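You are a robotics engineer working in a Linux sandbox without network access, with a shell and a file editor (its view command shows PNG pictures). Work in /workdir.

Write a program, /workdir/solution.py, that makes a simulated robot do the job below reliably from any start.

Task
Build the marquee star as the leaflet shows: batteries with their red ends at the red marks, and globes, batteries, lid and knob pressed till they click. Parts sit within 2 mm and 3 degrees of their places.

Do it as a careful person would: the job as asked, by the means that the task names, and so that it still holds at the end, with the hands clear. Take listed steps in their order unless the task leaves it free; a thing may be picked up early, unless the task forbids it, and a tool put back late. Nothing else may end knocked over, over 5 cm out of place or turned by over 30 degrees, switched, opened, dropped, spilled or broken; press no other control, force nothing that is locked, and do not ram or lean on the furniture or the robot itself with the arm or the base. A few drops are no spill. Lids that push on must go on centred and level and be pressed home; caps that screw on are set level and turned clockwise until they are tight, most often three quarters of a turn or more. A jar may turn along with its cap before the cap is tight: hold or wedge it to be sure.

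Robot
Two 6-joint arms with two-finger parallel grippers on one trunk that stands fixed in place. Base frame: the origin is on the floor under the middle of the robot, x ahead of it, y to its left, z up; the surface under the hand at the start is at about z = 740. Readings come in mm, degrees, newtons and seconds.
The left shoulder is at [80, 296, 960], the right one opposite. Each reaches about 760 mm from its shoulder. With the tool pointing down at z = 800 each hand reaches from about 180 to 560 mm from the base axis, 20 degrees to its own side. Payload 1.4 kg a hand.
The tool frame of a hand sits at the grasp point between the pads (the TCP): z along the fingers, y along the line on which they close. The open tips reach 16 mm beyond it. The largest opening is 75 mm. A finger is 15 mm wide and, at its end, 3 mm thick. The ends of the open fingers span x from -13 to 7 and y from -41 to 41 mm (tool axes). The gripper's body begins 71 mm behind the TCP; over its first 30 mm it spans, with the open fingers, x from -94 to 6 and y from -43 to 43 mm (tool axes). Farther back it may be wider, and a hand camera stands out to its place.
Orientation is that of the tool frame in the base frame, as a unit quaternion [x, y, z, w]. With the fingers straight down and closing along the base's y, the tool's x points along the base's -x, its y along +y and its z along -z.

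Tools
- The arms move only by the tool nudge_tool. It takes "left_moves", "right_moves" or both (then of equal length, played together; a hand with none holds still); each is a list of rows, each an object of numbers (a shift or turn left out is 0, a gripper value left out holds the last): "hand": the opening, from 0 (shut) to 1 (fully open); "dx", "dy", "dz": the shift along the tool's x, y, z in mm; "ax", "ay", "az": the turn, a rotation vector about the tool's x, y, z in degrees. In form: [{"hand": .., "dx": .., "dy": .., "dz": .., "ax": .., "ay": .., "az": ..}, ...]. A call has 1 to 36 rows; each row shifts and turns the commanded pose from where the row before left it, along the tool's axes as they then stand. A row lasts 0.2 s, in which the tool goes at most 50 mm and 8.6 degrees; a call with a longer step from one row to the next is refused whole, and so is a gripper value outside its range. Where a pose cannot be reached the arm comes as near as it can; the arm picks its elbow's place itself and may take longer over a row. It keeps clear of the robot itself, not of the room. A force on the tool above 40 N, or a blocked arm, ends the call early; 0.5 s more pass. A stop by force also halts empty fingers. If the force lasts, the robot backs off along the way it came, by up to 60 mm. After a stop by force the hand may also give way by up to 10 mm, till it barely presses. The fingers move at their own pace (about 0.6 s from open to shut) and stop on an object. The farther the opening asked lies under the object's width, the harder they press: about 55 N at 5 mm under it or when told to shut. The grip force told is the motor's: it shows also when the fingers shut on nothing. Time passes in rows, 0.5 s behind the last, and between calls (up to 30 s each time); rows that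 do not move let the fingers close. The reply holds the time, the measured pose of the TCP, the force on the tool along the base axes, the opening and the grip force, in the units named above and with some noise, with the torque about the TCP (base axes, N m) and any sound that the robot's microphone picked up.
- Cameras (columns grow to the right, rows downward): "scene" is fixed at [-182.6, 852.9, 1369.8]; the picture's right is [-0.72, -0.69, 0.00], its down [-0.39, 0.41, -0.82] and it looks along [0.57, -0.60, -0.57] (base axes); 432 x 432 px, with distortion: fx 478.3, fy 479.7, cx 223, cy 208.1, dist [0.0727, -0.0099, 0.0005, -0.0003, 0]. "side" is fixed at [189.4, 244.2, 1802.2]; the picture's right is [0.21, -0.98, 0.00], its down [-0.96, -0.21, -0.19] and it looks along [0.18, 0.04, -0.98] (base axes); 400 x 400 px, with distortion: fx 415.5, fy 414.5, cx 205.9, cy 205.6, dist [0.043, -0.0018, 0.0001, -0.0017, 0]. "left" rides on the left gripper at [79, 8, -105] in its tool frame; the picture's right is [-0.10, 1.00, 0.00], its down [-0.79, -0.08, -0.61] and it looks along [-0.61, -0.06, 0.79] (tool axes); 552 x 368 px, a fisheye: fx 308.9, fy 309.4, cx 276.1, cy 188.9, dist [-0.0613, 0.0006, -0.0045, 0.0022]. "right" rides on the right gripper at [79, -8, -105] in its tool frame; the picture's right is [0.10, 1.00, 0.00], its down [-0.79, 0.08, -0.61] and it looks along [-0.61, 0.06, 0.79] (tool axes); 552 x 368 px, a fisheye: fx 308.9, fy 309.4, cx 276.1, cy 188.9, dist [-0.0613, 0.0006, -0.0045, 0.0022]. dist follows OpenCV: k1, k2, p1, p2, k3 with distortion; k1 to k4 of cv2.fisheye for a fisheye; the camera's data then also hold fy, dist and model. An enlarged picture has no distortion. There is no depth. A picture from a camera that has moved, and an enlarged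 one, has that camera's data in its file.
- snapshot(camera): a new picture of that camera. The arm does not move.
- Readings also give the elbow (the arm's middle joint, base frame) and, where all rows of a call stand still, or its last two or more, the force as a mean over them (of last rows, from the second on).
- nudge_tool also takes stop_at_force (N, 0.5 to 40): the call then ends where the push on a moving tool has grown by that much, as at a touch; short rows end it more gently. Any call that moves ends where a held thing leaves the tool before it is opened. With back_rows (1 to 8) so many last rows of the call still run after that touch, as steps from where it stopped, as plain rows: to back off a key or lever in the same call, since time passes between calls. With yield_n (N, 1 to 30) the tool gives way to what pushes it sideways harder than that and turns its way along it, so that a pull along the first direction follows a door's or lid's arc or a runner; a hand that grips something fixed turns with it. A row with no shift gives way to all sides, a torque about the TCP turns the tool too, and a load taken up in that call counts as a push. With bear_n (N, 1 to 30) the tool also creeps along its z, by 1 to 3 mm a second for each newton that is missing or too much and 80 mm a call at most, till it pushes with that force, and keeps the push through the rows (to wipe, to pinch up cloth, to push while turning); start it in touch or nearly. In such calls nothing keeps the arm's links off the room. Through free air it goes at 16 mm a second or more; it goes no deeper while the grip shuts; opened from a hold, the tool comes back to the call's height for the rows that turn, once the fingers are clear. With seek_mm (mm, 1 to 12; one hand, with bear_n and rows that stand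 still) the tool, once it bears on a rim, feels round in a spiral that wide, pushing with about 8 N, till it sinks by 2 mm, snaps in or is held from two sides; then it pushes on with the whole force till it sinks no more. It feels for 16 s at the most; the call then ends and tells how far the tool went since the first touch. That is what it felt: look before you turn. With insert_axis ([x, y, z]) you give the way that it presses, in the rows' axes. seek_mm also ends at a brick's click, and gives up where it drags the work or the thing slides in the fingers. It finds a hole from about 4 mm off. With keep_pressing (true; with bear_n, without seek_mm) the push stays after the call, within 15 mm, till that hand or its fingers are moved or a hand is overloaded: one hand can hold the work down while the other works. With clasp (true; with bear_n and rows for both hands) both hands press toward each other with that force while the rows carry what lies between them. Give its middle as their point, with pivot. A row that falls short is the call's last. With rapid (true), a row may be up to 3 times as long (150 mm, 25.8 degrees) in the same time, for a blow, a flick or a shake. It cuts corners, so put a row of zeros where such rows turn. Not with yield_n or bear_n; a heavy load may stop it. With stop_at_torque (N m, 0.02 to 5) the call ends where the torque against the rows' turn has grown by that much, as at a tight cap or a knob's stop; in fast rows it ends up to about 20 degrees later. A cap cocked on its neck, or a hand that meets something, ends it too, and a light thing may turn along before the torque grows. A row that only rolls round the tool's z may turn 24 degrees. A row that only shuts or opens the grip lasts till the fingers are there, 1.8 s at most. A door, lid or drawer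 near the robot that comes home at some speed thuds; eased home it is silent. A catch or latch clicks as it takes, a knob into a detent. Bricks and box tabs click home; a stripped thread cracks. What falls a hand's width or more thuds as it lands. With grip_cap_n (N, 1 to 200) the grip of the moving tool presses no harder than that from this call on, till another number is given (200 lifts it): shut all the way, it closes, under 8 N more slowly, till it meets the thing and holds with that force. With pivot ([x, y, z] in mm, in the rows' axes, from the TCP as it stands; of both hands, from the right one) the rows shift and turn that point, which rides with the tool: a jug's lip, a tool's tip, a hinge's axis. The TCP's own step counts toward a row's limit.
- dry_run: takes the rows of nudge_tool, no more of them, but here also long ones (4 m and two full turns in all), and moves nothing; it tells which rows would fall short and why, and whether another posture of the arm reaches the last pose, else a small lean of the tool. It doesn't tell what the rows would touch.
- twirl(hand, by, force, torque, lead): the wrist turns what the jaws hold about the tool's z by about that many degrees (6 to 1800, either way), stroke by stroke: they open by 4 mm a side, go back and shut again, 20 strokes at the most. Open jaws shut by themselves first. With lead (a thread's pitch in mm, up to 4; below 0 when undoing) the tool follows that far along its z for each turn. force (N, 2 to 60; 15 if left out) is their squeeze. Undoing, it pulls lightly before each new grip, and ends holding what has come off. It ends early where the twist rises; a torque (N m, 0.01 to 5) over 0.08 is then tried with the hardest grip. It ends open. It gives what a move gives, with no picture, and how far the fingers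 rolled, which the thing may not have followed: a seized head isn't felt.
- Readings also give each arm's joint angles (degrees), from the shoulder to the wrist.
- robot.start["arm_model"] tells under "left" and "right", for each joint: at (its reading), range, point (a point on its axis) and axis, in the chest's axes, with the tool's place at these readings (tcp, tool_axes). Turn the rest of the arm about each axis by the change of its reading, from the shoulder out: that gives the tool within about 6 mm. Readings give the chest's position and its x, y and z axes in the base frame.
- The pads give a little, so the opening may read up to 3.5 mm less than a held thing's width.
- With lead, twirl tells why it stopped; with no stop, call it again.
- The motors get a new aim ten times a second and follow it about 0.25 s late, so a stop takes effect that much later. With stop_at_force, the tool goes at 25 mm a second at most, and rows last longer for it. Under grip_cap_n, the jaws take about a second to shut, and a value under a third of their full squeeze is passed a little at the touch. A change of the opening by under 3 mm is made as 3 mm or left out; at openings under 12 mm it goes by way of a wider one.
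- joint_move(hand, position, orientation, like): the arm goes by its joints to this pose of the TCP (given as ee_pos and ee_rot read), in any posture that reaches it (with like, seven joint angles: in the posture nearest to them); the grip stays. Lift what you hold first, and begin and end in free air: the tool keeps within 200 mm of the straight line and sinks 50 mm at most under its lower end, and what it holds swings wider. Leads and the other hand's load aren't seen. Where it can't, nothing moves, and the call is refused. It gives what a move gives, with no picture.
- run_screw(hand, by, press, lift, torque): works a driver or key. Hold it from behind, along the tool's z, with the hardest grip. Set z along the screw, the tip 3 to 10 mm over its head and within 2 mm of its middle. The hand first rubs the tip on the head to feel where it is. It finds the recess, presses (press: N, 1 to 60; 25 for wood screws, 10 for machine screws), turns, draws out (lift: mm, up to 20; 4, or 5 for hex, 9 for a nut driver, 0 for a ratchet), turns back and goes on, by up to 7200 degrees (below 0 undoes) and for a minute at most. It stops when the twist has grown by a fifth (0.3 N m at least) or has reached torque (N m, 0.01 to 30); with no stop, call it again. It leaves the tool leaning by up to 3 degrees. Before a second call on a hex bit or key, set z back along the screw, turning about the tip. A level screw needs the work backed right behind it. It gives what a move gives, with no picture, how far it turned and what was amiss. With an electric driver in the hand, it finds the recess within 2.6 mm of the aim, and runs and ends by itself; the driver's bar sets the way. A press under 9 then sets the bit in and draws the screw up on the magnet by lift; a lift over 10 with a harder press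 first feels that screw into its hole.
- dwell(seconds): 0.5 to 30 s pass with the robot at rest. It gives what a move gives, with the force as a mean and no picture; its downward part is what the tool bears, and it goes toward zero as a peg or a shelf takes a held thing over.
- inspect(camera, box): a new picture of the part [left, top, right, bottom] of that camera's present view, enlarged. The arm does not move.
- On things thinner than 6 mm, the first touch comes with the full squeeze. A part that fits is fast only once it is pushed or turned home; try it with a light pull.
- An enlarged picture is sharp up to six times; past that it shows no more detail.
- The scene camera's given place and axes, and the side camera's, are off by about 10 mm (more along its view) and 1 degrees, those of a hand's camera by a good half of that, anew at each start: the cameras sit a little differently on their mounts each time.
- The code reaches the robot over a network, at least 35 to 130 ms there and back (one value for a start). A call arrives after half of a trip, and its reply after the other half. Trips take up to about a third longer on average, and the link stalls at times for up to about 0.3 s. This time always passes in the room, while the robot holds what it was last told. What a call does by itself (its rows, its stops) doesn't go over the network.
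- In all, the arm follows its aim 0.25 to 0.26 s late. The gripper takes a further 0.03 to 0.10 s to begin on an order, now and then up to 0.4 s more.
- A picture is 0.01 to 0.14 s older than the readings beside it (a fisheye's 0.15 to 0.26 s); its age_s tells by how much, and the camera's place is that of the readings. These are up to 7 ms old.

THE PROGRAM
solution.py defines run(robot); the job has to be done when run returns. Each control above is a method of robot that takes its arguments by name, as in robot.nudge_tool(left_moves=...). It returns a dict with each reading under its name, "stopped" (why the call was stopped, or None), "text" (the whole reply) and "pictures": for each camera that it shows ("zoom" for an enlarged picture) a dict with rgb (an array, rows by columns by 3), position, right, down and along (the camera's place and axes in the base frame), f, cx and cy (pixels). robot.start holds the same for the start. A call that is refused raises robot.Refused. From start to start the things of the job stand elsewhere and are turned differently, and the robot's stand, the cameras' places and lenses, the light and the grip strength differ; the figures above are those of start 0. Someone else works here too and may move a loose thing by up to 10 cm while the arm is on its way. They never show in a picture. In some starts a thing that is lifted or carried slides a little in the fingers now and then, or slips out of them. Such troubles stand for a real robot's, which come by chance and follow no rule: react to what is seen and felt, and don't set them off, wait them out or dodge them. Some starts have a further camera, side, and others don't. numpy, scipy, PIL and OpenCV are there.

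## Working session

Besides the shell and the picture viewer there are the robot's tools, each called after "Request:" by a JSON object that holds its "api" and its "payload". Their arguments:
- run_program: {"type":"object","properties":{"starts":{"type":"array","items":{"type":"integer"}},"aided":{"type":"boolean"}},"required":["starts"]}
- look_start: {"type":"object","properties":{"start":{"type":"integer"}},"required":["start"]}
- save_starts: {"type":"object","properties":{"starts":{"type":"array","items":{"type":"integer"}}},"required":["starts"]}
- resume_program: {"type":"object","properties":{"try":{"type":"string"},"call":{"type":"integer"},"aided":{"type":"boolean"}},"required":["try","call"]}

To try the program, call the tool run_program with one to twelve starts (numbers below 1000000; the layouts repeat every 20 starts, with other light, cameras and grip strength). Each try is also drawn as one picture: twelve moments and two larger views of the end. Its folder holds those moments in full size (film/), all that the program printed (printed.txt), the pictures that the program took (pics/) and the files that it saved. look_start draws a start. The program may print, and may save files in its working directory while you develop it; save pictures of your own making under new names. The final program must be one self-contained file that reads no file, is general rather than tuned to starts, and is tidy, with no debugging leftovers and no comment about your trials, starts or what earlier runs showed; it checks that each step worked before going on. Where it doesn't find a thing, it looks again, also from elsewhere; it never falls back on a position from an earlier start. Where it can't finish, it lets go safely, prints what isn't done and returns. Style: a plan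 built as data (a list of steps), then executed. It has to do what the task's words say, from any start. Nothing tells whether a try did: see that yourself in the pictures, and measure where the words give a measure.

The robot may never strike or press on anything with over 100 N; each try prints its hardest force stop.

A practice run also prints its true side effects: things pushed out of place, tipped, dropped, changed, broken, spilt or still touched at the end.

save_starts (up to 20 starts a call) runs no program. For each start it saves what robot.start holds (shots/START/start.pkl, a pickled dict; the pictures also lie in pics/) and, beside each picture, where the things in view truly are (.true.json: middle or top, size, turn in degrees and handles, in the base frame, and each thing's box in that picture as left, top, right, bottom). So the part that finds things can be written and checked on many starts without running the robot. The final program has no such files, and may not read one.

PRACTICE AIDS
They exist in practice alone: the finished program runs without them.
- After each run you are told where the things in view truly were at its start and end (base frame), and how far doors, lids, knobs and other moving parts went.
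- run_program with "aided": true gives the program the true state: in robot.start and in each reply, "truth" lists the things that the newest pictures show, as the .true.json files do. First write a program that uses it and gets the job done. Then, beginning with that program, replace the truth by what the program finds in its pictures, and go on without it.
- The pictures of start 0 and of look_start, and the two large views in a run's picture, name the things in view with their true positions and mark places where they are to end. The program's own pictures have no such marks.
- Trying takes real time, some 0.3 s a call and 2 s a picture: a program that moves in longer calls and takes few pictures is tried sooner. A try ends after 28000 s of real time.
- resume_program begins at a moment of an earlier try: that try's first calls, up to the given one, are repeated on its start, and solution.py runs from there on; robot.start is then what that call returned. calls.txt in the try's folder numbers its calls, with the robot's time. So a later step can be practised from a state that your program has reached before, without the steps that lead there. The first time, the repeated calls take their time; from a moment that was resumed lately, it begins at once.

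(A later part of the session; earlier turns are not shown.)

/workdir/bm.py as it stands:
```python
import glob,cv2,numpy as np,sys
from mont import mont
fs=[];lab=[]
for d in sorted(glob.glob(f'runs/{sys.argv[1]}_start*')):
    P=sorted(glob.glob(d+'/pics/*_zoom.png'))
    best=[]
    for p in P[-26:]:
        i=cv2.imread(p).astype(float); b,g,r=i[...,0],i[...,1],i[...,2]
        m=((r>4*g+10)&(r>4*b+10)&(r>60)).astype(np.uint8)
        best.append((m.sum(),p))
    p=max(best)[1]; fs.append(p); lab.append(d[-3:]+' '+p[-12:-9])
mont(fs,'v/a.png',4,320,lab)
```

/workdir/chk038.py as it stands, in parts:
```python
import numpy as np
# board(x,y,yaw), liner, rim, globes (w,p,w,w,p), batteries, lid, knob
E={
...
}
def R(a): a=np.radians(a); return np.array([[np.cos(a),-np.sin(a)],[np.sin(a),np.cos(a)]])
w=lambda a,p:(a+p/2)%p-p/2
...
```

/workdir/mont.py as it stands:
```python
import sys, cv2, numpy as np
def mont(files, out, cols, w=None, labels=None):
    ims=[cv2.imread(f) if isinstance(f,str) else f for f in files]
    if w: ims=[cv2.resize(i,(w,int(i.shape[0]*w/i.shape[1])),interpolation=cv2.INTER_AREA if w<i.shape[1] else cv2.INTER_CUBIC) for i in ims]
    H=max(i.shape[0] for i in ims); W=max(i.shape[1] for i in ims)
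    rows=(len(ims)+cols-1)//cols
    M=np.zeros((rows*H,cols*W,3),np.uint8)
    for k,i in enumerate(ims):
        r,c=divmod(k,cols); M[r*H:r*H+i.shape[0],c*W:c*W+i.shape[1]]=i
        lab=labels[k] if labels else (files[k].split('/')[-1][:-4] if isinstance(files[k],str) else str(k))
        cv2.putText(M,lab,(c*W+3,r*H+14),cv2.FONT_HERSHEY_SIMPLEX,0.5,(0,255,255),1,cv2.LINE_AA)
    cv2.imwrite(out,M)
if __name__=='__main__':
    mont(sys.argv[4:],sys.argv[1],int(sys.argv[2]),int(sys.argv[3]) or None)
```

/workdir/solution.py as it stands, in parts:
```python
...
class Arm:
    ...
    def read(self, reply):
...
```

View /workdir/v/a.png

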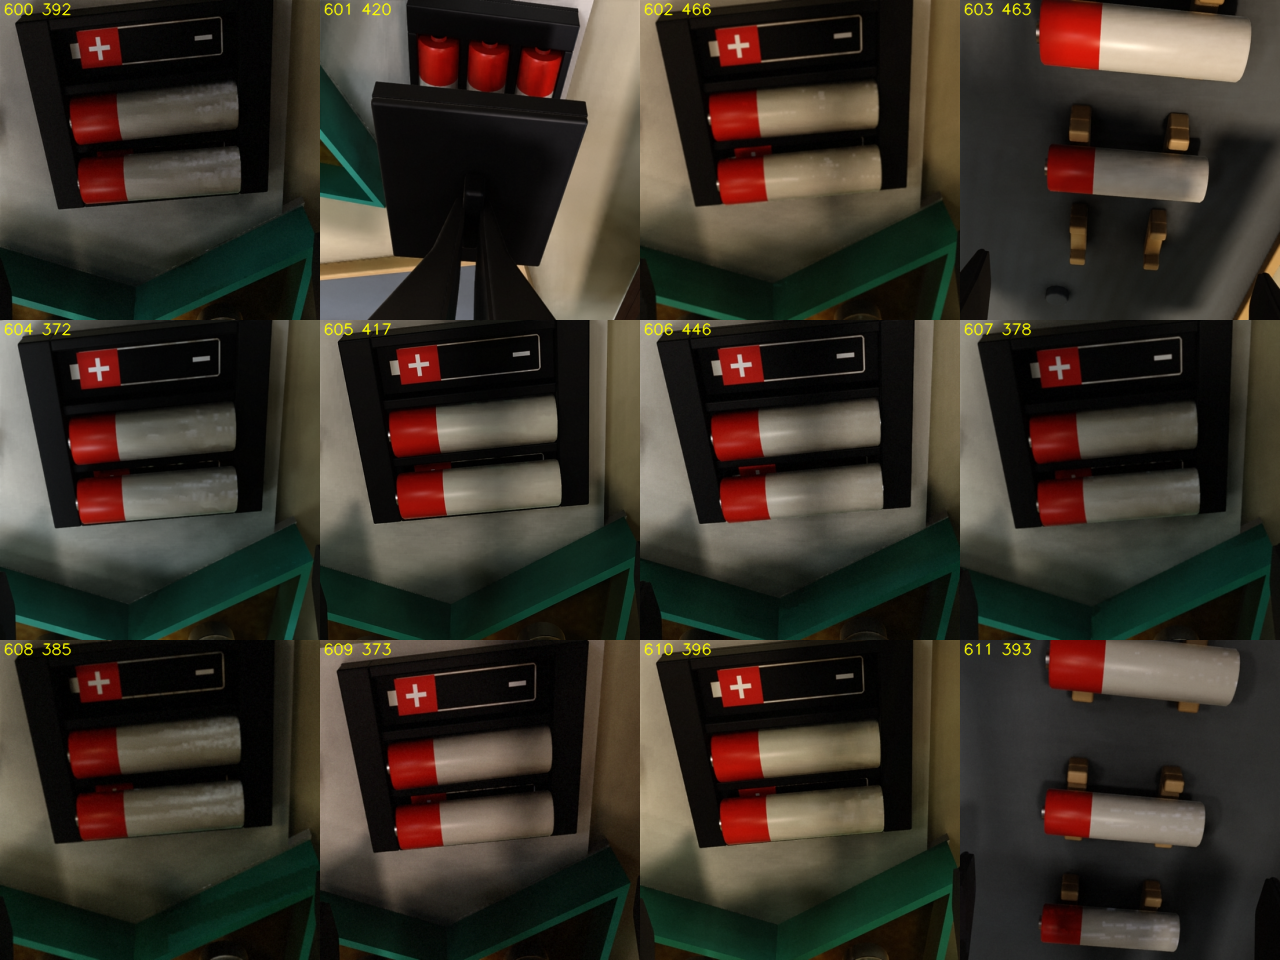

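View /workdir/runs/042_start605/film.png

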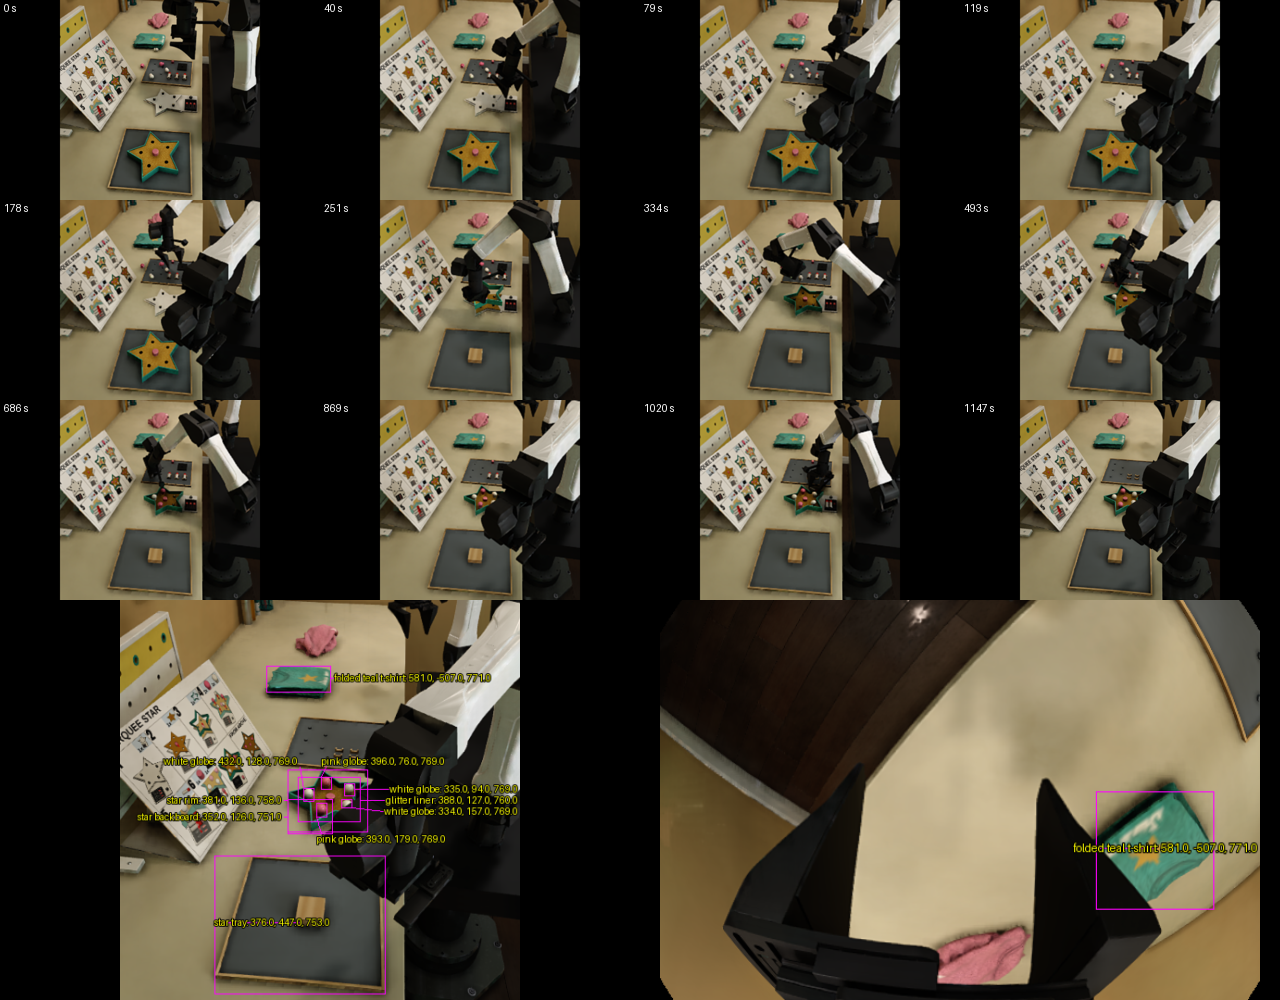

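Request:
{"api": "run_program", "payload": {"starts": [612,613,614,615,616,617,618,619,623,625,633,637]}}

```text
start 612: the program ran to its end; ended at 1118 s after 468 calls; force stops 0; side effects: none; picture: runs/043_start612/film.png
truly, at the start (base frame, mm): star backboard middle [472.0, 264.0, 751.0], turned -92.0 degrees; glitter liner middle [444.0, 597.0, 781.0], turned -36.0 degrees; star rim middle [476.0, 526.0, 759.0], turned 147.0 degrees; white globe middle [551.0, 76.0, 759.0], turned -45.0 degrees; pink globe middle [605.0, -14.0, 758.0], turned -24.0 degrees; white globe middle [570.0, -63.0, 758.0], turned -29.0 degrees; white globe middle [521.0, 31.0, 758.0], turned -64.0 degrees; pink globe middle [513.0, -21.0, 758.0], turned 87.0 degrees; battery middle [384.0, 11.0, 760.0], turned -87.0 degrees; battery middle [428.0, 13.0, 760.0], turned -87.0 degrees; battery middle [472.0, 16.0, 760.0], turned -87.0 degrees; battery lid middle [411.0, -103.0, 755.0], turned -87.0 degrees; dimmer knob middle [501.0, -121.0, 754.0], turned 6.0 degrees; globe tray middle [486.0, -44.0, 749.0], turned -87.0 degrees; star tray middle [461.0, 545.0, 753.0], turned -89.0 degrees; folded teal t-shirt middle [680.0, -404.0, 771.0], turned -89.0 degrees
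truly, at the end (base frame, mm): star backboard middle [473.0, 264.0, 751.0], turned -92.0 degrees; glitter liner middle [501.0, 272.0, 760.0], turned -20.0 degrees; star rim middle [501.0, 253.0, 758.0], turned -165.0 degrees; white globe middle [453.0, 233.0, 769.0], turned -22.0 degrees; pink globe middle [517.0, 314.0, 769.0], turned -127.0 degrees; white globe middle [456.0, 297.0, 769.0], turned 131.0 degrees; white globe middle [552.0, 261.0, 769.0], turned 45.0 degrees; pink globe middle [513.0, 211.0, 769.0], turned 141.0 degrees; battery middle [372.0, 283.0, 754.0], turned -92.0 degrees; battery middle [390.0, 282.0, 754.0], turned -92.0 degrees; battery middle [354.0, 283.0, 754.0], turned -92.0 degrees; battery lid middle [372.0, 283.0, 765.0], turned -92.0 degrees; dimmer knob middle [370.0, 223.0, 759.0], turned 24.0 degrees; star tray middle [461.0, 545.0, 753.0], turned -89.0 degrees
done: glitter liner over the sockets
done: rim round the liner
done: white globe at the top
done: pink globe on the left
done: pink globe on the right
done: white globe at the lower left
done: white globe at the lower right
done: middle battery
done: upper battery
done: lower battery
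done: battery lid
done: dimmer knob

start 613: the program ran to its end; ended at 1520 s after 631 calls; force stops 0; side effects: none; picture: runs/043_start613/film.png
truly, at the start (base frame, mm): star backboard middle [355.0, 201.0, 751.0], turned -89.0 degrees; glitter liner middle [366.0, 452.0, 781.0], turned -104.0 degrees; star rim middle [371.0, 510.0, 759.0], turned -11.0 degrees; white globe middle [509.0, -61.0, 758.0], turned -19.0 degrees; pink globe middle [490.0, -106.0, 758.0], turned 150.0 degrees; white globe middle [547.0, -162.0, 752.0], turned -138.0 degrees; white globe middle [438.0, -41.0, 758.0], turned 28.0 degrees; pink globe middle [433.0, -228.0, 758.0], turned 112.0 degrees; battery middle [295.0, -71.0, 760.0], turned -91.0 degrees; battery middle [339.0, -71.0, 760.0], turned -91.0 degrees; battery middle [383.0, -72.0, 760.0], turned -91.0 degrees; battery lid middle [314.0, -186.0, 755.0], turned -91.0 degrees; dimmer knob middle [381.0, -196.0, 754.0], turned 37.0 degrees; folded teal t-shirt middle [580.0, -455.0, 771.0], turned -89.0 degrees; folded teal t-shirt middle [590.0, -451.0, 750.0], turned -91.0 degrees; globe tray middle [393.0, -132.0, 749.0], turned -91.0 degrees
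truly, at the end (base frame, mm): star backboard middle [354.0, 200.0, 751.0], turned -88.0 degrees; glitter liner middle [388.0, 202.0, 760.0], turned -88.0 degrees; star rim middle [390.0, 202.0, 758.0], turned -88.0 degrees; white globe middle [335.0, 232.0, 769.0], turned -91.0 degrees; pink globe middle [397.0, 150.0, 769.0], turned 117.0 degrees; white globe middle [337.0, 168.0, 769.0], turned -91.0 degrees; white globe middle [433.0, 203.0, 769.0], turned -54.0 degrees; pink globe middle [395.0, 253.0, 769.0], turned 61.0 degrees; battery middle [252.0, 212.0, 754.0], turned -87.0 degrees; battery middle [234.0, 211.0, 754.0], turned -88.0 degrees; battery middle [270.0, 212.0, 754.0], turned -89.0 degrees; battery lid middle [252.0, 212.0, 765.0], turned -88.0 degrees; dimmer knob middle [254.0, 152.0, 759.0], turned 67.0 degrees; star tray middle [361.0, 481.0, 753.0], turned -89.0 degrees; folded teal t-shirt middle [580.0, -455.0, 771.0], turned -89.0 degrees; folded teal t-shirt middle [590.0, -451.0, 750.0], turned -91.0 degrees
done: glitter liner over the sockets
done: rim round the liner
done: white globe at the top
done: pink globe on the left
done: pink globe on the right
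done: white globe at the lower left
done: white globe at the lower right
done: middle battery
upper battery: the battery sits awkwardly in the hand
done: lower battery
done: upper battery
done: battery lid
dimmer knob: the knob does not go in
done: dimmer knob

start 614: the program ran to its end; ended at 966 s after 407 calls; force stops 0; side effects: none; picture: runs/043_start614/film.png
truly, at the start (base frame, mm): star backboard middle [444.0, 233.0, 751.0], turned -88.0 degrees; glitter liner middle [452.0, 520.0, 781.0], turned -58.0 degrees; star rim middle [467.0, 529.0, 759.0], turned -170.0 degrees; white globe middle [561.0, 29.0, 758.0], turned -157.0 degrees; pink globe middle [540.0, -25.0, 761.0], turned -85.0 degrees; white globe middle [616.0, -185.0, 752.0], turned 74.0 degrees; white globe middle [491.0, -20.0, 758.0], turned 30.0 degrees; pink globe middle [482.0, -97.0, 758.0], turned -101.0 degrees; battery middle [342.0, 19.0, 760.0], turned -85.0 degrees; battery middle [386.0, 23.0, 760.0], turned -85.0 degrees; battery middle [430.0, 26.0, 760.0], turned -85.0 degrees; battery lid middle [372.0, -94.0, 755.0], turned -85.0 degrees; dimmer knob middle [450.0, -51.0, 754.0], turned 111.0 degrees; globe tray middle [445.0, -33.0, 749.0], turned -85.0 degrees; marquee leaflet middle [721.0, 221.0, 873.0], turned -88.0 degrees; star tray middle [442.0, 524.0, 753.0], turned -94.0 degrees
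truly, at the end (base frame, mm): star backboard middle [443.0, 234.0, 751.0], turned -89.0 degrees; glitter liner middle [478.0, 235.0, 760.0], turned -89.0 degrees; star rim middle [461.0, 228.0, 758.0], turned 127.0 degrees; white globe middle [523.0, 236.0, 769.0], turned 53.0 degrees; pink globe middle [487.0, 184.0, 769.0], turned -29.0 degrees; white globe middle [426.0, 202.0, 769.0], turned 19.0 degrees; white globe middle [425.0, 265.0, 769.0], turned -79.0 degrees; pink globe middle [485.0, 286.0, 769.0], turned 112.0 degrees; battery middle [360.0, 246.0, 754.0], turned -89.0 degrees; battery middle [342.0, 246.0, 754.0], turned -89.0 degrees; battery middle [324.0, 246.0, 754.0], turned -88.0 degrees; battery lid middle [342.0, 246.0, 765.0], turned -89.0 degrees; dimmer knob middle [343.0, 186.0, 759.0], turned -177.0 degrees; star tray middle [442.0, 524.0, 753.0], turned -94.0 degrees
done: glitter liner over the sockets
done: rim round the liner
done: white globe at the top
done: pink globe on the left
done: pink globe on the right
done: white globe at the lower left
done: white globe at the lower right
done: middle battery
done: upper battery
done: lower battery
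done: battery lid
done: dimmer knob

start 615: the program ran to its end; ended at 1275 s after 484 calls; force stops 0; side effects: none; picture: runs/043_start615/film.png
truly, at the start (base frame, mm): star backboard middle [450.0, 130.0, 751.0], turned -90.0 degrees; glitter liner middle [442.0, 382.0, 775.0], turned -89.0 degrees; star rim middle [443.0, 382.0, 759.0], turned -89.0 degrees; white globe middle [526.0, -12.0, 758.0], turned 130.0 degrees; pink globe middle [532.0, -85.0, 758.0], turned 9.0 degrees; white globe middle [631.0, -160.0, 752.0], turned -173.0 degrees; white globe middle [449.0, -52.0, 758.0], turned -48.0 degrees; pink globe middle [479.0, -227.0, 758.0], turned 41.0 degrees; battery middle [336.0, -68.0, 760.0], turned -88.0 degrees; battery middle [380.0, -67.0, 760.0], turned -88.0 degrees; battery middle [424.0, -65.0, 760.0], turned -88.0 degrees; battery lid middle [361.0, -182.0, 755.0], turned -88.0 degrees; dimmer knob middle [423.0, -144.0, 754.0], turned -88.0 degrees; globe tray middle [437.0, -125.0, 749.0], turned -88.0 degrees; star tray middle [437.0, 382.0, 753.0], turned -89.0 degrees
truly, at the end (base frame, mm): star backboard middle [450.0, 130.0, 751.0], turned -90.0 degrees; glitter liner middle [479.0, 121.0, 760.0], turned -162.0 degrees; star rim middle [480.0, 120.0, 758.0], turned -162.0 degrees; white globe middle [432.0, 98.0, 769.0], turned -161.0 degrees; pink globe middle [493.0, 79.0, 769.0], turned 98.0 degrees; white globe middle [432.0, 162.0, 769.0], turned -93.0 degrees; white globe middle [530.0, 130.0, 769.0], turned 19.0 degrees; pink globe middle [493.0, 181.0, 769.0], turned -130.0 degrees; battery middle [349.0, 144.0, 754.0], turned -89.0 degrees; battery middle [331.0, 144.0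, 755.0], turned -91.0 degrees; battery middle [367.0, 144.0, 754.0], turned -90.0 degrees; battery lid middle [349.0, 144.0, 765.0], turned -90.0 degrees; dimmer knob middle [349.0, 84.0, 759.0], turned -104.0 degrees; star tray middle [437.0, 382.0, 753.0], turned -89.0 degrees
done: glitter liner over the sockets
done: rim round the liner
white globe at the top: stopped in row 10 (right hand): the held thing left the tool; the commanded pose is now the measured one
done: pink globe on the left
done: white globe at the top
done: pink globe on the right
done: white globe at the lower left
done: white globe at the lower right
done: middle battery
done: upper battery
lower battery: the battery is not where it was
done: lower battery
done: battery lid
done: dimmer knob

start 616: the program ran to its end; ended at 1127 s after 453 calls; force stops 0; side effects: none; picture: runs/043_start616/film.png
truly, at the start (base frame, mm): star backboard middle [296.0, 168.0, 751.0], turned -91.0 degrees; glitter liner middle [333.0, 464.0, 775.0], turned -98.0 degrees; star rim middle [333.0, 464.0, 759.0], turned -98.0 degrees; white globe middle [403.0, -19.0, 758.0], turned 83.0 degrees; pink globe middle [451.0, -126.0, 759.0], turned -118.0 degrees; white globe middle [404.0, -228.0, 758.0], turned 86.0 degrees; white globe middle [374.0, -73.0, 761.0], turned -98.0 degrees; pink globe middle [374.0, -114.0, 758.0], turned 98.0 degrees; battery middle [240.0, -28.0, 760.0], turned -98.0 degrees; battery middle [284.0, -35.0, 760.0], turned -98.0 degrees; battery middle [327.0, -41.0, 760.0], turned -98.0 degrees; battery lid middle [271.0, -144.0, 755.0], turned 57.0 degrees; dimmer knob middle [316.0, -216.0, 754.0], turned 85.0 degrees; globe tray middle [329.0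, -102.0, 749.0], turned -98.0 degrees; marquee leaflet middle [637.0, 173.0, 873.0], turned -90.0 degrees; star tray middle [328.0, 465.0, 753.0], turned -98.0 degrees
truly, at the end (base frame, mm): star backboard middle [332.0, 170.0, 751.0], turned -93.0 degrees; glitter liner middle [368.0, 169.0, 760.0], turned -93.0 degrees; star rim middle [368.0, 169.0, 758.0], turned -94.0 degrees; white globe middle [316.0, 203.0, 769.0], turned 25.0 degrees; pink globe middle [378.0, 219.0, 769.0], turned -33.0 degrees; white globe middle [313.0, 140.0, 769.0], turned 35.0 degrees; white globe middle [412.0, 166.0, 769.0], turned 136.0 degrees; pink globe middle [372.0, 117.0, 769.0], turned 95.0 degrees; battery middle [250.0, 189.0, 754.0], turned -94.0 degrees; battery middle [232.0, 191.0, 754.0], turned -93.0 degrees; battery middle [214.0, 192.0, 754.0], turned -94.0 degrees; battery lid middle [232.0, 191.0, 765.0], turned -93.0 degrees; dimmer knob middle [229.0, 131.0, 759.0], turned 20.0 degrees; star tray middle [328.0, 465.0, 753.0], turned -98.0 degrees; folded teal t-shirt middle [530.0, -455.0, 771.0], turned -89.0 degrees; folded teal t-shirt middle [540.0, -451.0, 750.0], turned -91.0 degrees
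done: glitter liner over the sockets
done: rim round the liner
done: white globe at the top
done: pink globe on the left
done: pink globe on the right
done: white globe at the lower left
done: white globe at the lower right
done: middle battery
done: upper battery
done: lower battery
done: battery lid
dimmer knob: the knob is not where it was
done: dimmer knob

start 617: the program ran to its end; ended at 1201 s after 477 calls; force stops 0; side effects: none; picture: runs/043_start617/film.png
truly, at the start (base frame, mm): star backboard middle [321.0, 223.0, 751.0], turned -94.0 degrees; glitter liner middle [315.0, 501.0, 775.0], turned -88.0 degrees; star rim middle [316.0, 501.0, 759.0], turned -88.0 degrees; white globe middle [462.0, 69.0, 758.0], turned 72.0 degrees; pink globe middle [513.0, -47.0, 752.0], turned -155.0 degrees; white globe middle [533.0, -120.0, 752.0], turned 121.0 degrees; white globe middle [397.0, 16.0, 758.0], turned 93.0 degrees; pink globe middle [392.0, -37.0, 758.0], turned 77.0 degrees; battery middle [246.0, 15.0, 760.0], turned -90.0 degrees; battery middle [290.0, 15.0, 760.0], turned -90.0 degrees; battery middle [334.0, 15.0, 760.0], turned -90.0 degrees; battery lid middle [257.0, -94.0, 755.0], turned 101.0 degrees; dimmer knob middle [323.0, -104.0, 754.0], turned 51.0 degrees; globe tray middle [345.0, -45.0, 749.0], turned -90.0 degrees; marquee leaflet middle [632.0, 245.0, 873.0], turned -95.0 degrees; star tray middle [311.0, 501.0, 753.0], turned -88.0 degrees
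truly, at the end (base frame, mm): star backboard middle [343.0, 220.0, 751.0], turned -93.0 degrees; glitter liner middle [361.0, 213.0, 760.0], turned 123.0 degrees; star rim middle [371.0, 209.0, 758.0], turned -165.0 degrees; white globe middle [323.0, 189.0, 769.0], turned -73.0 degrees; pink globe middle [388.0, 269.0, 769.0], turned 33.0 degrees; white globe middle [423.0, 216.0, 769.0], turned -46.0 degrees; white globe middle [327.0, 253.0, 769.0], turned 47.0 degrees; pink globe middle [383.0, 167.0, 769.0], turned -114.0 degrees; battery middle [225.0, 241.0, 754.0], turned -94.0 degrees; battery middle [243.0, 240.0, 755.0], turned -94.0 degrees; battery middle [260.0, 239.0, 754.0], turned -92.0 degrees; battery lid middle [243.0, 240.0, 765.0], turned 87.0 degrees; dimmer knob middle [239.0, 180.0, 759.0], turned -23.0 degrees; star tray middle [311.0, 501.0, 753.0], turned -88.0 degrees; folded teal t-shirt middle [530.0, -405.0, 771.0], turned -89.0 degrees; folded teal t-shirt middle [540.0, -401.0, 750.0], turned -91.0 degrees
done: glitter liner over the sockets
done: rim round the liner
done: white globe at the top
done: pink globe on the left
done: pink globe on the right
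done: white globe at the lower left
done: white globe at the lower right
done: middle battery
done: upper battery
done: lower battery
done: battery lid
done: dimmer knob

start 618: the program ran to its end; ended at 1179 s after 459 calls; force stops 0; side effects: none; picture: runs/043_start618/film.png
truly, at the start (base frame, mm): star backboard middle [364.0, 195.0, 751.0], turned -85.0 degrees; glitter liner middle [376.0, 487.0, 781.0], turned -98.0 degrees; star rim middle [346.0, 500.0, 759.0], turned 153.0 degrees; white globe middle [493.0, -5.0, 758.0], turned 121.0 degrees; pink globe middle [571.0, -151.0, 752.0], turned 53.0 degrees; white globe middle [494.0, -211.0, 758.0], turned 156.0 degrees; white globe middle [430.0, -23.0, 758.0], turned 85.0 degrees; pink globe middle [429.0, -112.0, 758.0], turned 2.0 degrees; battery middle [294.0, -27.0, 760.0], turned -96.0 degrees; battery middle [338.0, -32.0, 760.0], turned -96.0 degrees; battery middle [382.0, -36.0, 760.0], turned -96.0 degrees; battery lid middle [302.0, -143.0, 755.0], turned -96.0 degrees; dimmer knob middle [370.0, -171.0, 754.0], turned -96.0 degrees; globe tray middle [386.0, -97.0, 749.0], turned -96.0 degrees; marquee leaflet middle [667.0, 182.0, 873.0], turned -87.0 degrees; star tray middle [372.0, 494.0, 753.0], turned -92.0 degrees
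truly, at the end (base frame, mm): star backboard middle [364.0, 195.0, 751.0], turned -85.0 degrees; glitter liner middle [399.0, 198.0, 760.0], turned -85.0 degrees; star rim middle [400.0, 198.0, 758.0], turned -85.0 degrees; white globe middle [349.0, 162.0, 769.0], turned -25.0 degrees; pink globe middle [402.0, 250.0, 769.0], turned 10.0 degrees; white globe middle [344.0, 225.0, 769.0], turned 168.0 degrees; white globe middle [444.0, 202.0, 769.0], turned 36.0 degrees; pink globe middle [411.0, 147.0, 769.0], turned -97.0 degrees; battery middle [280.0, 201.0, 754.0], turned -85.0 degrees; battery middle [262.0, 200.0, 754.0], turned -85.0 degrees; battery middle [244.0, 198.0, 754.0], turned -85.0 degrees; battery lid middle [262.0, 200.0, 765.0], turned -85.0 degrees; dimmer knob middle [268.0, 140.0, 759.0], turned -55.0 degrees; star tray middle [372.0, 494.0, 753.0], turned -92.0 degrees; folded teal t-shirt middle [580.0, -455.0, 771.0], turned -89.0 degrees; folded teal t-shirt middle [590.0, -451.0, 750.0], turned -91.0 degrees
done: glitter liner over the sockets
done: rim round the liner
done: white globe at the top
done: pink globe on the left
done: pink globe on the right
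done: white globe at the lower left
done: white globe at the lower right
done: middle battery
done: upper battery
done: lower battery
done: battery lid
done: dimmer knob

start 619: the program ran to its end; ended at 1148 s after 453 calls; force stops 0; side effects: none; picture: runs/043_start619/film.png
truly, at the start (base frame, mm): star backboard middle [441.0, 69.0, 751.0], turned -86.0 degrees; glitter liner middle [441.0, 350.0, 775.0], turned -88.0 degrees; star rim middle [441.0, 350.0, 759.0], turned -88.0 degrees; white globe middle [537.0, -103.0, 758.0], turned 89.0 degrees; pink globe middle [528.0, -199.0, 761.0], turned -84.0 degrees; white globe middle [523.0, -250.0, 758.0], turned 46.0 degrees; white globe middle [454.0, -133.0, 758.0], turned -107.0 degrees; pink globe middle [429.0, -231.0, 758.0], turned 7.0 degrees; battery middle [329.0, -160.0, 760.0], turned -84.0 degrees; battery middle [372.0, -155.0, 760.0], turned -84.0 degrees; battery middle [416.0, -150.0, 760.0], turned -84.0 degrees; battery lid middle [335.0, -246.0, 755.0], turned 92.0 degrees; dimmer knob middle [403.0, -302.0, 754.0], turned 26.0 degrees; globe tray middle [433.0, -209.0, 749.0], turned -84.0 degrees; star tray middle [436.0, 349.0, 753.0], turned -88.0 degrees
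truly, at the end (base frame, mm): star backboard middle [440.0, 68.0, 751.0], turned -86.0 degrees; glitter liner middle [469.0, 79.0, 760.0], turned -14.0 degrees; star rim middle [476.0, 70.0, 758.0], turned -86.0 degrees; white globe middle [425.0, 35.0, 769.0], turned 93.0 degrees; pink globe middle [479.0, 122.0, 769.0], turned 138.0 degrees; white globe middle [420.0, 99.0, 769.0], turned -6.0 degrees; white globe middle [520.0, 74.0, 769.0], turned 32.0 degrees; pink globe middle [486.0, 20.0, 769.0], turned -157.0 degrees; battery middle [320.0, 74.0, 754.0], turned -86.0 degrees; battery middle [339.0, 75.0, 754.0], turned -86.0 degrees; battery middle [356.0, 76.0, 754.0], turned -85.0 degrees; battery lid middle [338.0, 75.0, 765.0], turned 94.0 degrees; dimmer knob middle [343.0, 15.0, 759.0], turned 51.0 degrees; star tray middle [436.0, 349.0, 753.0], turned -88.0 degrees; globe tray middle [433.0, -209.0, 749.0], turned -84.0 degrees
done: glitter liner over the sockets
done: rim round the liner
done: white globe at the top
done: pink globe on the left
done: pink globe on the right
done: white globe at the lower left
done: white globe at the lower right
done: middle battery
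done: upper battery
done: lower battery
done: battery lid
done: dimmer knob

start 623: the program ran to its end; ended at 1265 s after 470 calls; force stops 0; side effects: none; picture: runs/043_start623/film.png
truly, at the start (base frame, mm): star backboard middle [468.0, 95.0, 751.0], turned -90.0 degrees; glitter liner middle [477.0, 374.0, 781.0], turned -77.0 degrees; star rim middle [489.0, 380.0, 759.0], turned -124.0 degrees; white globe middle [608.0, -108.0, 758.0], turned 151.0 degrees; pink globe middle [589.0, -163.0, 758.0], turned 88.0 degrees; white globe middle [565.0, -358.0, 753.0], turned -13.0 degrees; white globe middle [553.0, -105.0, 758.0], turned 138.0 degrees; pink globe middle [528.0, -205.0, 758.0], turned -132.0 degrees; battery middle [396.0, -135.0, 760.0], turned -90.0 degrees; battery middle [440.0, -135.0, 760.0], turned -90.0 degrees; battery middle [484.0, -135.0, 760.0], turned -90.0 degrees; battery lid middle [404.0, -233.0, 755.0], turned 14.0 degrees; dimmer knob middle [472.0, -222.0, 754.0], turned 98.0 degrees; globe tray middle [495.0, -195.0, 749.0], turned -90.0 degrees; star tray middle [474.0, 374.0, 753.0], turned -82.0 degrees; marquee leaflet middle [757.0, 88.0, 873.0], turned -89.0 degrees
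truly, at the end (base frame, mm): star backboard middle [468.0, 94.0, 751.0], turned -90.0 degrees; glitter liner middle [497.0, 86.0, 760.0], turned -162.0 degrees; star rim middle [497.0, 85.0, 758.0], turned -162.0 degrees; white globe middle [450.0, 62.0, 769.0], turned 70.0 degrees; pink globe middle [511.0, 43.0, 769.0], turned 150.0 degrees; white globe middle [450.0, 126.0, 769.0], turned 44.0 degrees; white globe middle [548.0, 94.0, 769.0], turned 39.0 degrees; pink globe middle [511.0, 145.0, 769.0], turned 135.0 degrees; battery middle [367.0, 108.0, 754.0], turned -90.0 degrees; battery middle [385.0, 108.0, 754.0], turned -89.0 degrees; battery middle [349.0, 108.0, 754.0], turned -91.0 degrees; battery lid middle [367.0, 108.0, 765.0], turned 90.0 degrees; dimmer knob middle [367.0, 48.0, 759.0], turned 157.0 degrees; star tray middle [474.0, 374.0, 753.0], turned -82.0 degrees
done: glitter liner over the sockets
done: rim round the liner
done: white globe at the top
done: pink globe on the left
done: pink globe on the right
done: white globe at the lower left
done: white globe at the lower right
done: middle battery
done: upper battery
done: lower battery
done: battery lid
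done: dimmer knob

start 625: the program ran to its end; ended at 1316 s after 498 calls; force stops 0; side effects: none; picture: runs/043_start625/film.png
truly, at the start (base frame, mm): star backboard middle [353.0, 127.0, 751.0], turned -89.0 degrees; glitter liner middle [380.0, 448.0, 775.0], turned -87.0 degrees; star rim middle [381.0, 448.0, 759.0], turned -87.0 degrees; white globe middle [482.0, -61.0, 759.0], turned -147.0 degrees; pink globe middle [561.0, -174.0, 752.0], turned 2.0 degrees; white globe middle [512.0, -393.0, 752.0], turned 83.0 degrees; white globe middle [404.0, -137.0, 758.0], turned -161.0 degrees; pink globe middle [446.0, -203.0, 758.0], turned 99.0 degrees; battery middle [296.0, -85.0, 760.0], turned -90.0 degrees; battery middle [340.0, -85.0, 760.0], turned -90.0 degrees; battery middle [384.0, -85.0, 760.0], turned -90.0 degrees; battery lid middle [317.0, -200.0, 755.0], turned -90.0 degrees; dimmer knob middle [381.0, -243.0, 754.0], turned -116.0 degrees; globe tray middle [395.0, -145.0, 749.0], turned -90.0 degrees; star tray middle [376.0, 447.0, 753.0], turned -87.0 degrees
truly, at the end (base frame, mm): star backboard middle [353.0, 126.0, 751.0], turned -88.0 degrees; glitter liner middle [371.0, 121.0, 760.0], turned 128.0 degrees; star rim middle [381.0, 136.0, 758.0], turned -16.0 degrees; white globe middle [433.0, 128.0, 769.0], turned -60.0 degrees; pink globe middle [397.0, 76.0, 769.0], turned -27.0 degrees; white globe middle [334.0, 157.0, 769.0], turned 94.0 degrees; white globe middle [336.0, 93.0, 769.0], turned 52.0 degrees; pink globe middle [394.0, 178.0, 769.0], turned -99.0 degrees; battery middle [251.0, 136.0, 754.0], turned -88.0 degrees; battery middle [269.0, 137.0, 754.0], turned -88.0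 degrees; battery middle [233.0, 136.0, 754.0], turned -87.0 degrees; battery lid middle [252.0, 136.0, 765.0], turned -88.0 degrees; dimmer knob middle [253.0, 76.0, 759.0], turned 118.0 degrees; star tray middle [376.0, 447.0, 753.0], turned -87.0 degrees; folded teal t-shirt middle [581.0, -507.0, 771.0], turned -88.0 degrees
done: glitter liner over the sockets
done: rim round the liner
white globe at the top: the white globe is not where it was
done: pink globe on the left
done: white globe at the top
pink globe on the right: the pink globe is not where it was
done: white globe at the lower left
done: pink globe on the right
white globe at the lower right: the white globe is not where it was
done: white globe at the lower right
done: middle battery
done: upper battery
done: lower battery
done: battery lid
done: dimmer knob

start 633: the program ran to its end; ended at 1274 s after 486 calls; force stops 0; side effects: none; picture: runs/043_start633/film.png
truly, at the start (base frame, mm): star backboard middle [355.0, 201.0, 751.0], turned -89.0 degrees; glitter liner middle [366.0, 452.0, 781.0], turned -104.0 degrees; star rim middle [371.0, 510.0, 759.0], turned -11.0 degrees; white globe middle [509.0, -61.0, 758.0], turned -19.0 degrees; pink globe middle [490.0, -106.0, 758.0], turned 150.0 degrees; white globe middle [547.0, -162.0, 752.0], turned -138.0 degrees; white globe middle [438.0, -41.0, 758.0], turned 28.0 degrees; pink globe middle [433.0, -228.0, 758.0], turned 112.0 degrees; battery middle [295.0, -71.0, 760.0], turned -91.0 degrees; battery middle [339.0, -71.0, 760.0], turned -91.0 degrees; battery middle [383.0, -72.0, 760.0], turned -91.0 degrees; battery lid middle [314.0, -186.0, 755.0], turned -91.0 degrees; dimmer knob middle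 [381.0, -196.0, 754.0], turned 37.0 degrees; globe tray middle [393.0, -132.0, 749.0], turned -91.0 degrees; marquee leaflet middle [685.0, 183.0, 873.0], turned -93.0 degrees; star tray middle [361.0, 481.0, 753.0], turned -89.0 degrees
truly, at the end (base frame, mm): star backboard middle [355.0, 201.0, 751.0], turned -89.0 degrees; glitter liner middle [389.0, 202.0, 760.0], turned -89.0 degrees; star rim middle [390.0, 202.0, 758.0], turned -89.0 degrees; white globe middle [336.0, 233.0, 769.0], turned 101.0 degrees; pink globe middle [398.0, 150.0, 769.0], turned -26.0 degrees; white globe middle [337.0, 169.0, 769.0], turned -53.0 degrees; white globe middle [434.0, 202.0, 769.0], turned 77.0 degrees; pink globe middle [396.0, 253.0, 769.0], turned -97.0 degrees; battery middle [253.0, 214.0, 754.0], turned -89.0 degrees; battery middle [271.0, 214.0, 754.0], turned -89.0 degrees; battery middle [235.0, 213.0, 754.0], turned -89.0 degrees; battery lid middle [253.0, 214.0, 765.0], turned -89.0 degrees; dimmer knob middle [254.0, 154.0, 759.0], turned 179.0 degrees; star tray middle [361.0, 481.0, 753.0], turned -89.0 degrees; folded teal t-shirt middle [580.0, -455.0, 771.0], turned -89.0 degrees; folded teal t-shirt middle [590.0, -451.0, 750.0], turned -91.0 degrees
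done: glitter liner over the sockets
done: rim round the liner
done: white globe at the top
done: pink globe on the left
done: pink globe on the right
done: white globe at the lower left
done: white globe at the lower right
done: middle battery
done: upper battery
lower battery: the battery is not where it was
done: lower battery
done: battery lid
done: dimmer knob

start 637: the program ran to its end; ended at 1180 s after 469 calls; force stops 0; side effects: none; picture: runs/043_start637/film.png
truly, at the start (base frame, mm): star backboard middle [321.0, 223.0, 751.0], turned -94.0 degrees; glitter liner middle [315.0, 501.0, 775.0], turned -88.0 degrees; star rim middle [316.0, 501.0, 759.0], turned -88.0 degrees; white globe middle [462.0, 69.0, 758.0], turned 72.0 degrees; pink globe middle [513.0, -47.0, 752.0], turned -155.0 degrees; white globe middle [533.0, -120.0, 752.0], turned 121.0 degrees; white globe middle [397.0, 16.0, 758.0], turned 93.0 degrees; pink globe middle [392.0, -37.0, 758.0], turned 77.0 degrees; battery middle [246.0, 15.0, 760.0], turned -90.0 degrees; battery middle [290.0, 15.0, 760.0], turned -90.0 degrees; battery middle [334.0, 15.0, 760.0], turned -90.0 degrees; battery lid middle [257.0, -94.0, 755.0], turned 101.0 degrees; dimmer knob middle [323.0, -104.0, 754.0], turned 51.0 degrees; globe tray middle [345.0, -45.0, 749.0], turned -90.0 degrees; star tray middle [311.0, 501.0, 753.0], turned -88.0 degrees; marquee leaflet middle [632.0, 245.0, 873.0], turned -95.0 degrees
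truly, at the end (base frame, mm): star backboard middle [342.0, 221.0, 751.0], turned -95.0 degrees; glitter liner middle [370.0, 210.0, 760.0], turned -167.0 degrees; star rim middle [371.0, 228.0, 758.0], turned -23.0 degrees; white globe middle [321.0, 191.0, 769.0], turned -84.0 degrees; pink globe middle [380.0, 166.0, 769.0], turned 155.0 degrees; white globe middle [421.0, 214.0, 769.0], turned 82.0 degrees; white globe middle [326.0, 254.0, 769.0], turned -23.0 degrees; pink globe middle [388.0, 268.0, 769.0], turned 65.0 degrees; battery middle [242.0, 243.0, 754.0], turned -95.0 degrees; battery middle [224.0, 244.0, 754.0], turned -95.0 degrees; battery middle [260.0, 241.0, 754.0], turned -96.0 degrees; battery lid middle [242.0, 243.0, 765.0], turned -95.0 degrees; dimmer knob middle [237.0, 183.0, 759.0], turned -25.0 degrees; star tray middle [311.0, 501.0, 753.0], turned -88.0 degrees; folded teal t-shirt middle [530.0, -405.0, 771.0], turned -89.0 degrees; folded teal t-shirt middle [540.0, -401.0, 750.0], turned -91.0 degrees
done: glitter liner over the sockets
done: rim round the liner
done: white globe at the top
done: pink globe on the left
done: pink globe on the right
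done: white globe at the lower left
done: white globe at the lower right
middle battery: the battery sits awkwardly in the hand
done: upper battery
done: middle battery
done: lower battery
done: battery lid
done: dimmer knob
```

```bash
cd /workdir && python3 - <<'E'
s=open('chk038.py').read()
tail=s[s.index('def R(a)'):]
E='''E={
612:((473,264,-92),(501,272,-20),(501,253,-165),[(453,233),(517,314),(456,297),(552,261),(513,211)],[(372,283,-92),(390,282,-92),(354,283,-92)],(372,283,-92),(370,223)),
613:((354,200,-88),(388,202,-88),(390,202,-88),[(335,232),(397,150),(337,168),(433,203),(395,253)],[(252,212,-87),(234,211,-88),(270,212,-89)],(252,212,-88),(254,152)),
614:((443,234,-89),(478,235,-89),(461,228,127),[(523,236),(487,184),(426,202),(425,265),(485,286)],[(360,246,-89),(342,246,-89),(324,246,-88)],(342,246,-89),(343,186)),
615:((450,130,-90),(479,121,-162),(480,120,-162),[(432,98),(493,79),(432,162),(530,130),(493,181)],[(349,144,-89),(331,144,-91),(367,144,-90)],(349,144,-90),(349,84)),
616:((332,170,-93),(368,169,-93),(368,169,-94),[(316,203),(378,219),(313,140),(412,166),(372,117)],[(250,189,-94),(232,191,-93),(214,192,-94)],(232,191,-93),(229,131)),
617:((343,220,-93),(361,213,123),(371,209,-165),[(323,189),(388,269),(423,216),(327,253),(383,167)],[(225,241,-94),(243,240,-94),(260,239,-92)],(243,240,87),(239,180)),
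618:((364,195,-85),(399,198,-85),(400,198,-85),[(349,162),(402,250),(344,225),(444,202),(411,147)],[(280,201,-85),(262,200,-85),(244,198,-85)],(262,200,-85),(268,140)),
619:((440,68,-86),(469,79,-14),(476,70,-86),[(425,35),(479,122),(420,99),(520,74),(486,20)],[(320,74,-86),(339,75,-86),(356,76,-85)],(338,75,94),(343,15)),
623:((468,94,-90),(497,86,-162),(497,85,-162),[(450,62),(511,43),(450,126),(548,94),(511,145)],[(367,108,-90),(385,108,-89),(349,108,-91)],(367,108,90),(367,48)),
625:((353,126,-88),(371,121,128),(381,136,-16),[(433,128),(397,76),(334,157),(336,93),(394,178)],[(251,136,-88),(269,137,-88),(233,136,-87)],(252,136,-88),(253,76)),
633:((355,201,-89),(389,202,-89),(390,202,-89),[(336,233),(398,150),(337,169),(434,202),(396,253)],[(253,214,-89),(271,214,-89),(235,213,-89)],(253,214,-89),(254,154)),
637:((342,221,-95),(370,210,-167),(371,228,-23),[(321,191),(380,166),(421,214),(326,254),(388,268)],[(242,243,-95),(224,244,-95),(260,241,-96)],(242,243,-95),(237,183)),
}
'''
open('chk043.py','w').write('import numpy as np\n'+E+tail)
E
python3 chk043.py; python3 bm.py 043; cmp solution.py final_v3.py && echo same; ls runs/043_start613; for d in runs/042_* runs/043_*; do echo -n "$d "; grep -ic "thud\|crack" $d/calls.txt; done | tr '\n' ' '; grep -n "#" solution.py | grep -iv "^[0-9]*:# ---" | grep -i "start\|trial\|run\b\|earlier\|debug"
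```

```text
612 liner 0.5 mm 0 deg rim 0.4 mm -1 deg pink at [18, 162] r 53.8 54.4 bat [(-15, -145), (-15, -127), (-15, -109)] [0, 0, 0] lid [ -15. -127.] 0.0 knob [  45. -127.]
613 liner 1.0 mm 0 deg rim 0.6 mm 0 deg pink at [17, 161] r 53.6 54.1 bat [(-15, -145), (-15, -127), (-15, -109)] [1, 0, -1] lid [ -15. -127.] 0.0 knob [  45. -127.]
614 liner 0.7 mm 0 deg rim 0.5 mm 0 deg pink at [18, 162] r 53.6 54.1 bat [(-14, -145), (-14, -127), (-13, -109)] [0, 0, 1] lid [ -14. -127.] 0.0 knob [  46. -127.]
615 liner 0.1 mm 0 deg rim 0.9 mm 0 deg pink at [18, 162] r 53.8 54.4 bat [(-14, -145), (-14, -127), (-14, -109)] [1, -1, 0] lid [ -14. -127.] 0.0 knob [  46. -127.]
616 liner 0.6 mm 0 deg rim 0.8 mm -1 deg pink at [18, 161] r 53.7 54.2 bat [(-15, -145), (-15, -127), (-14, -109)] [-1, 0, -1] lid [ -15. -127.] 0.0 knob [  45. -127.]
617 liner 0.6 mm 0 deg rim 0.4 mm 0 deg pink at [18, 162] r 53.7 54.6 bat [(-15, -145), (-15, -127), (-14, -110)] [-1, -1, 1] lid [ -15. -127.] 0.0 knob [  46. -128.]
618 liner 0.5 mm 0 deg rim 0.2 mm 0 deg pink at [18, 162] r 53.7 54.4 bat [(-14, -145), (-14, -127), (-13, -109)] [0, 0, 0] lid [ -14. -127.] 0.0 knob [  46. -127.]
619 liner 0.7 mm 0 deg rim 0.7 mm 0 deg pink at [18, 162] r 53.6 54.4 bat [(-14, -145), (-14, -126), (-14, -109)] [0, 0, 1] lid [ -14. -127.] 0.0 knob [  46. -127.]
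623 liner 1.0 mm 0 deg rim 0.7 mm 0 deg pink at [18, 162] r 53.8 54.4 bat [(-14, -145), (-14, -127), (-14, -109)] [0, 1, -1] lid [ -14. -127.] 0.0 knob [  46. -127.]
625 liner 0.5 mm 0 deg rim 0.6 mm 0 deg pink at [18, 162] r 53.6 54.3 bat [(-15, -145), (-14, -127), (-14, -109)] [0, 0, 1] lid [ -14. -126.] 0.0 knob [  46. -127.]
633 liner 0.8 mm 0 deg rim 0.6 mm 0 deg pink at [18, 162] r 53.8 54.4 bat [(-14, -145), (-15, -127), (-15, -109)] [0, 0, 0] lid [ -15. -127.] 0.0 knob [  45. -127.]
637 liner 0.9 mm 0 deg rim 0.2 mm 0 deg pink at [19, 162] r 53.6 54.3 bat [(-13, -145), (-13, -127), (-13, -109)] [0, 0, -1] lid [ -13. -127.] 0.0 knob [  47. -127.]
same
calls.txt
film
film.png
pics
printed.txt
solution.py
runs/042_start600 0 runs/042_start601 0 runs/042_start602 0 runs/042_start603 0 runs/042_start604 0 runs/042_start605 0 runs/042_start606 0 runs/042_start607 0 runs/042_start608 0 runs/042_start609 0 runs/042_start610 0 runs/042_start611 0 runs/043_start612 0 runs/043_start613 0 runs/043_start614 0 runs/043_start615 0 runs/043_start616 0 runs/043_start617 0 runs/043_start618 0 runs/043_start619 0 runs/043_start623 0 runs/043_start625 0 runs/043_start633 0 runs/043_start637 0 
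```

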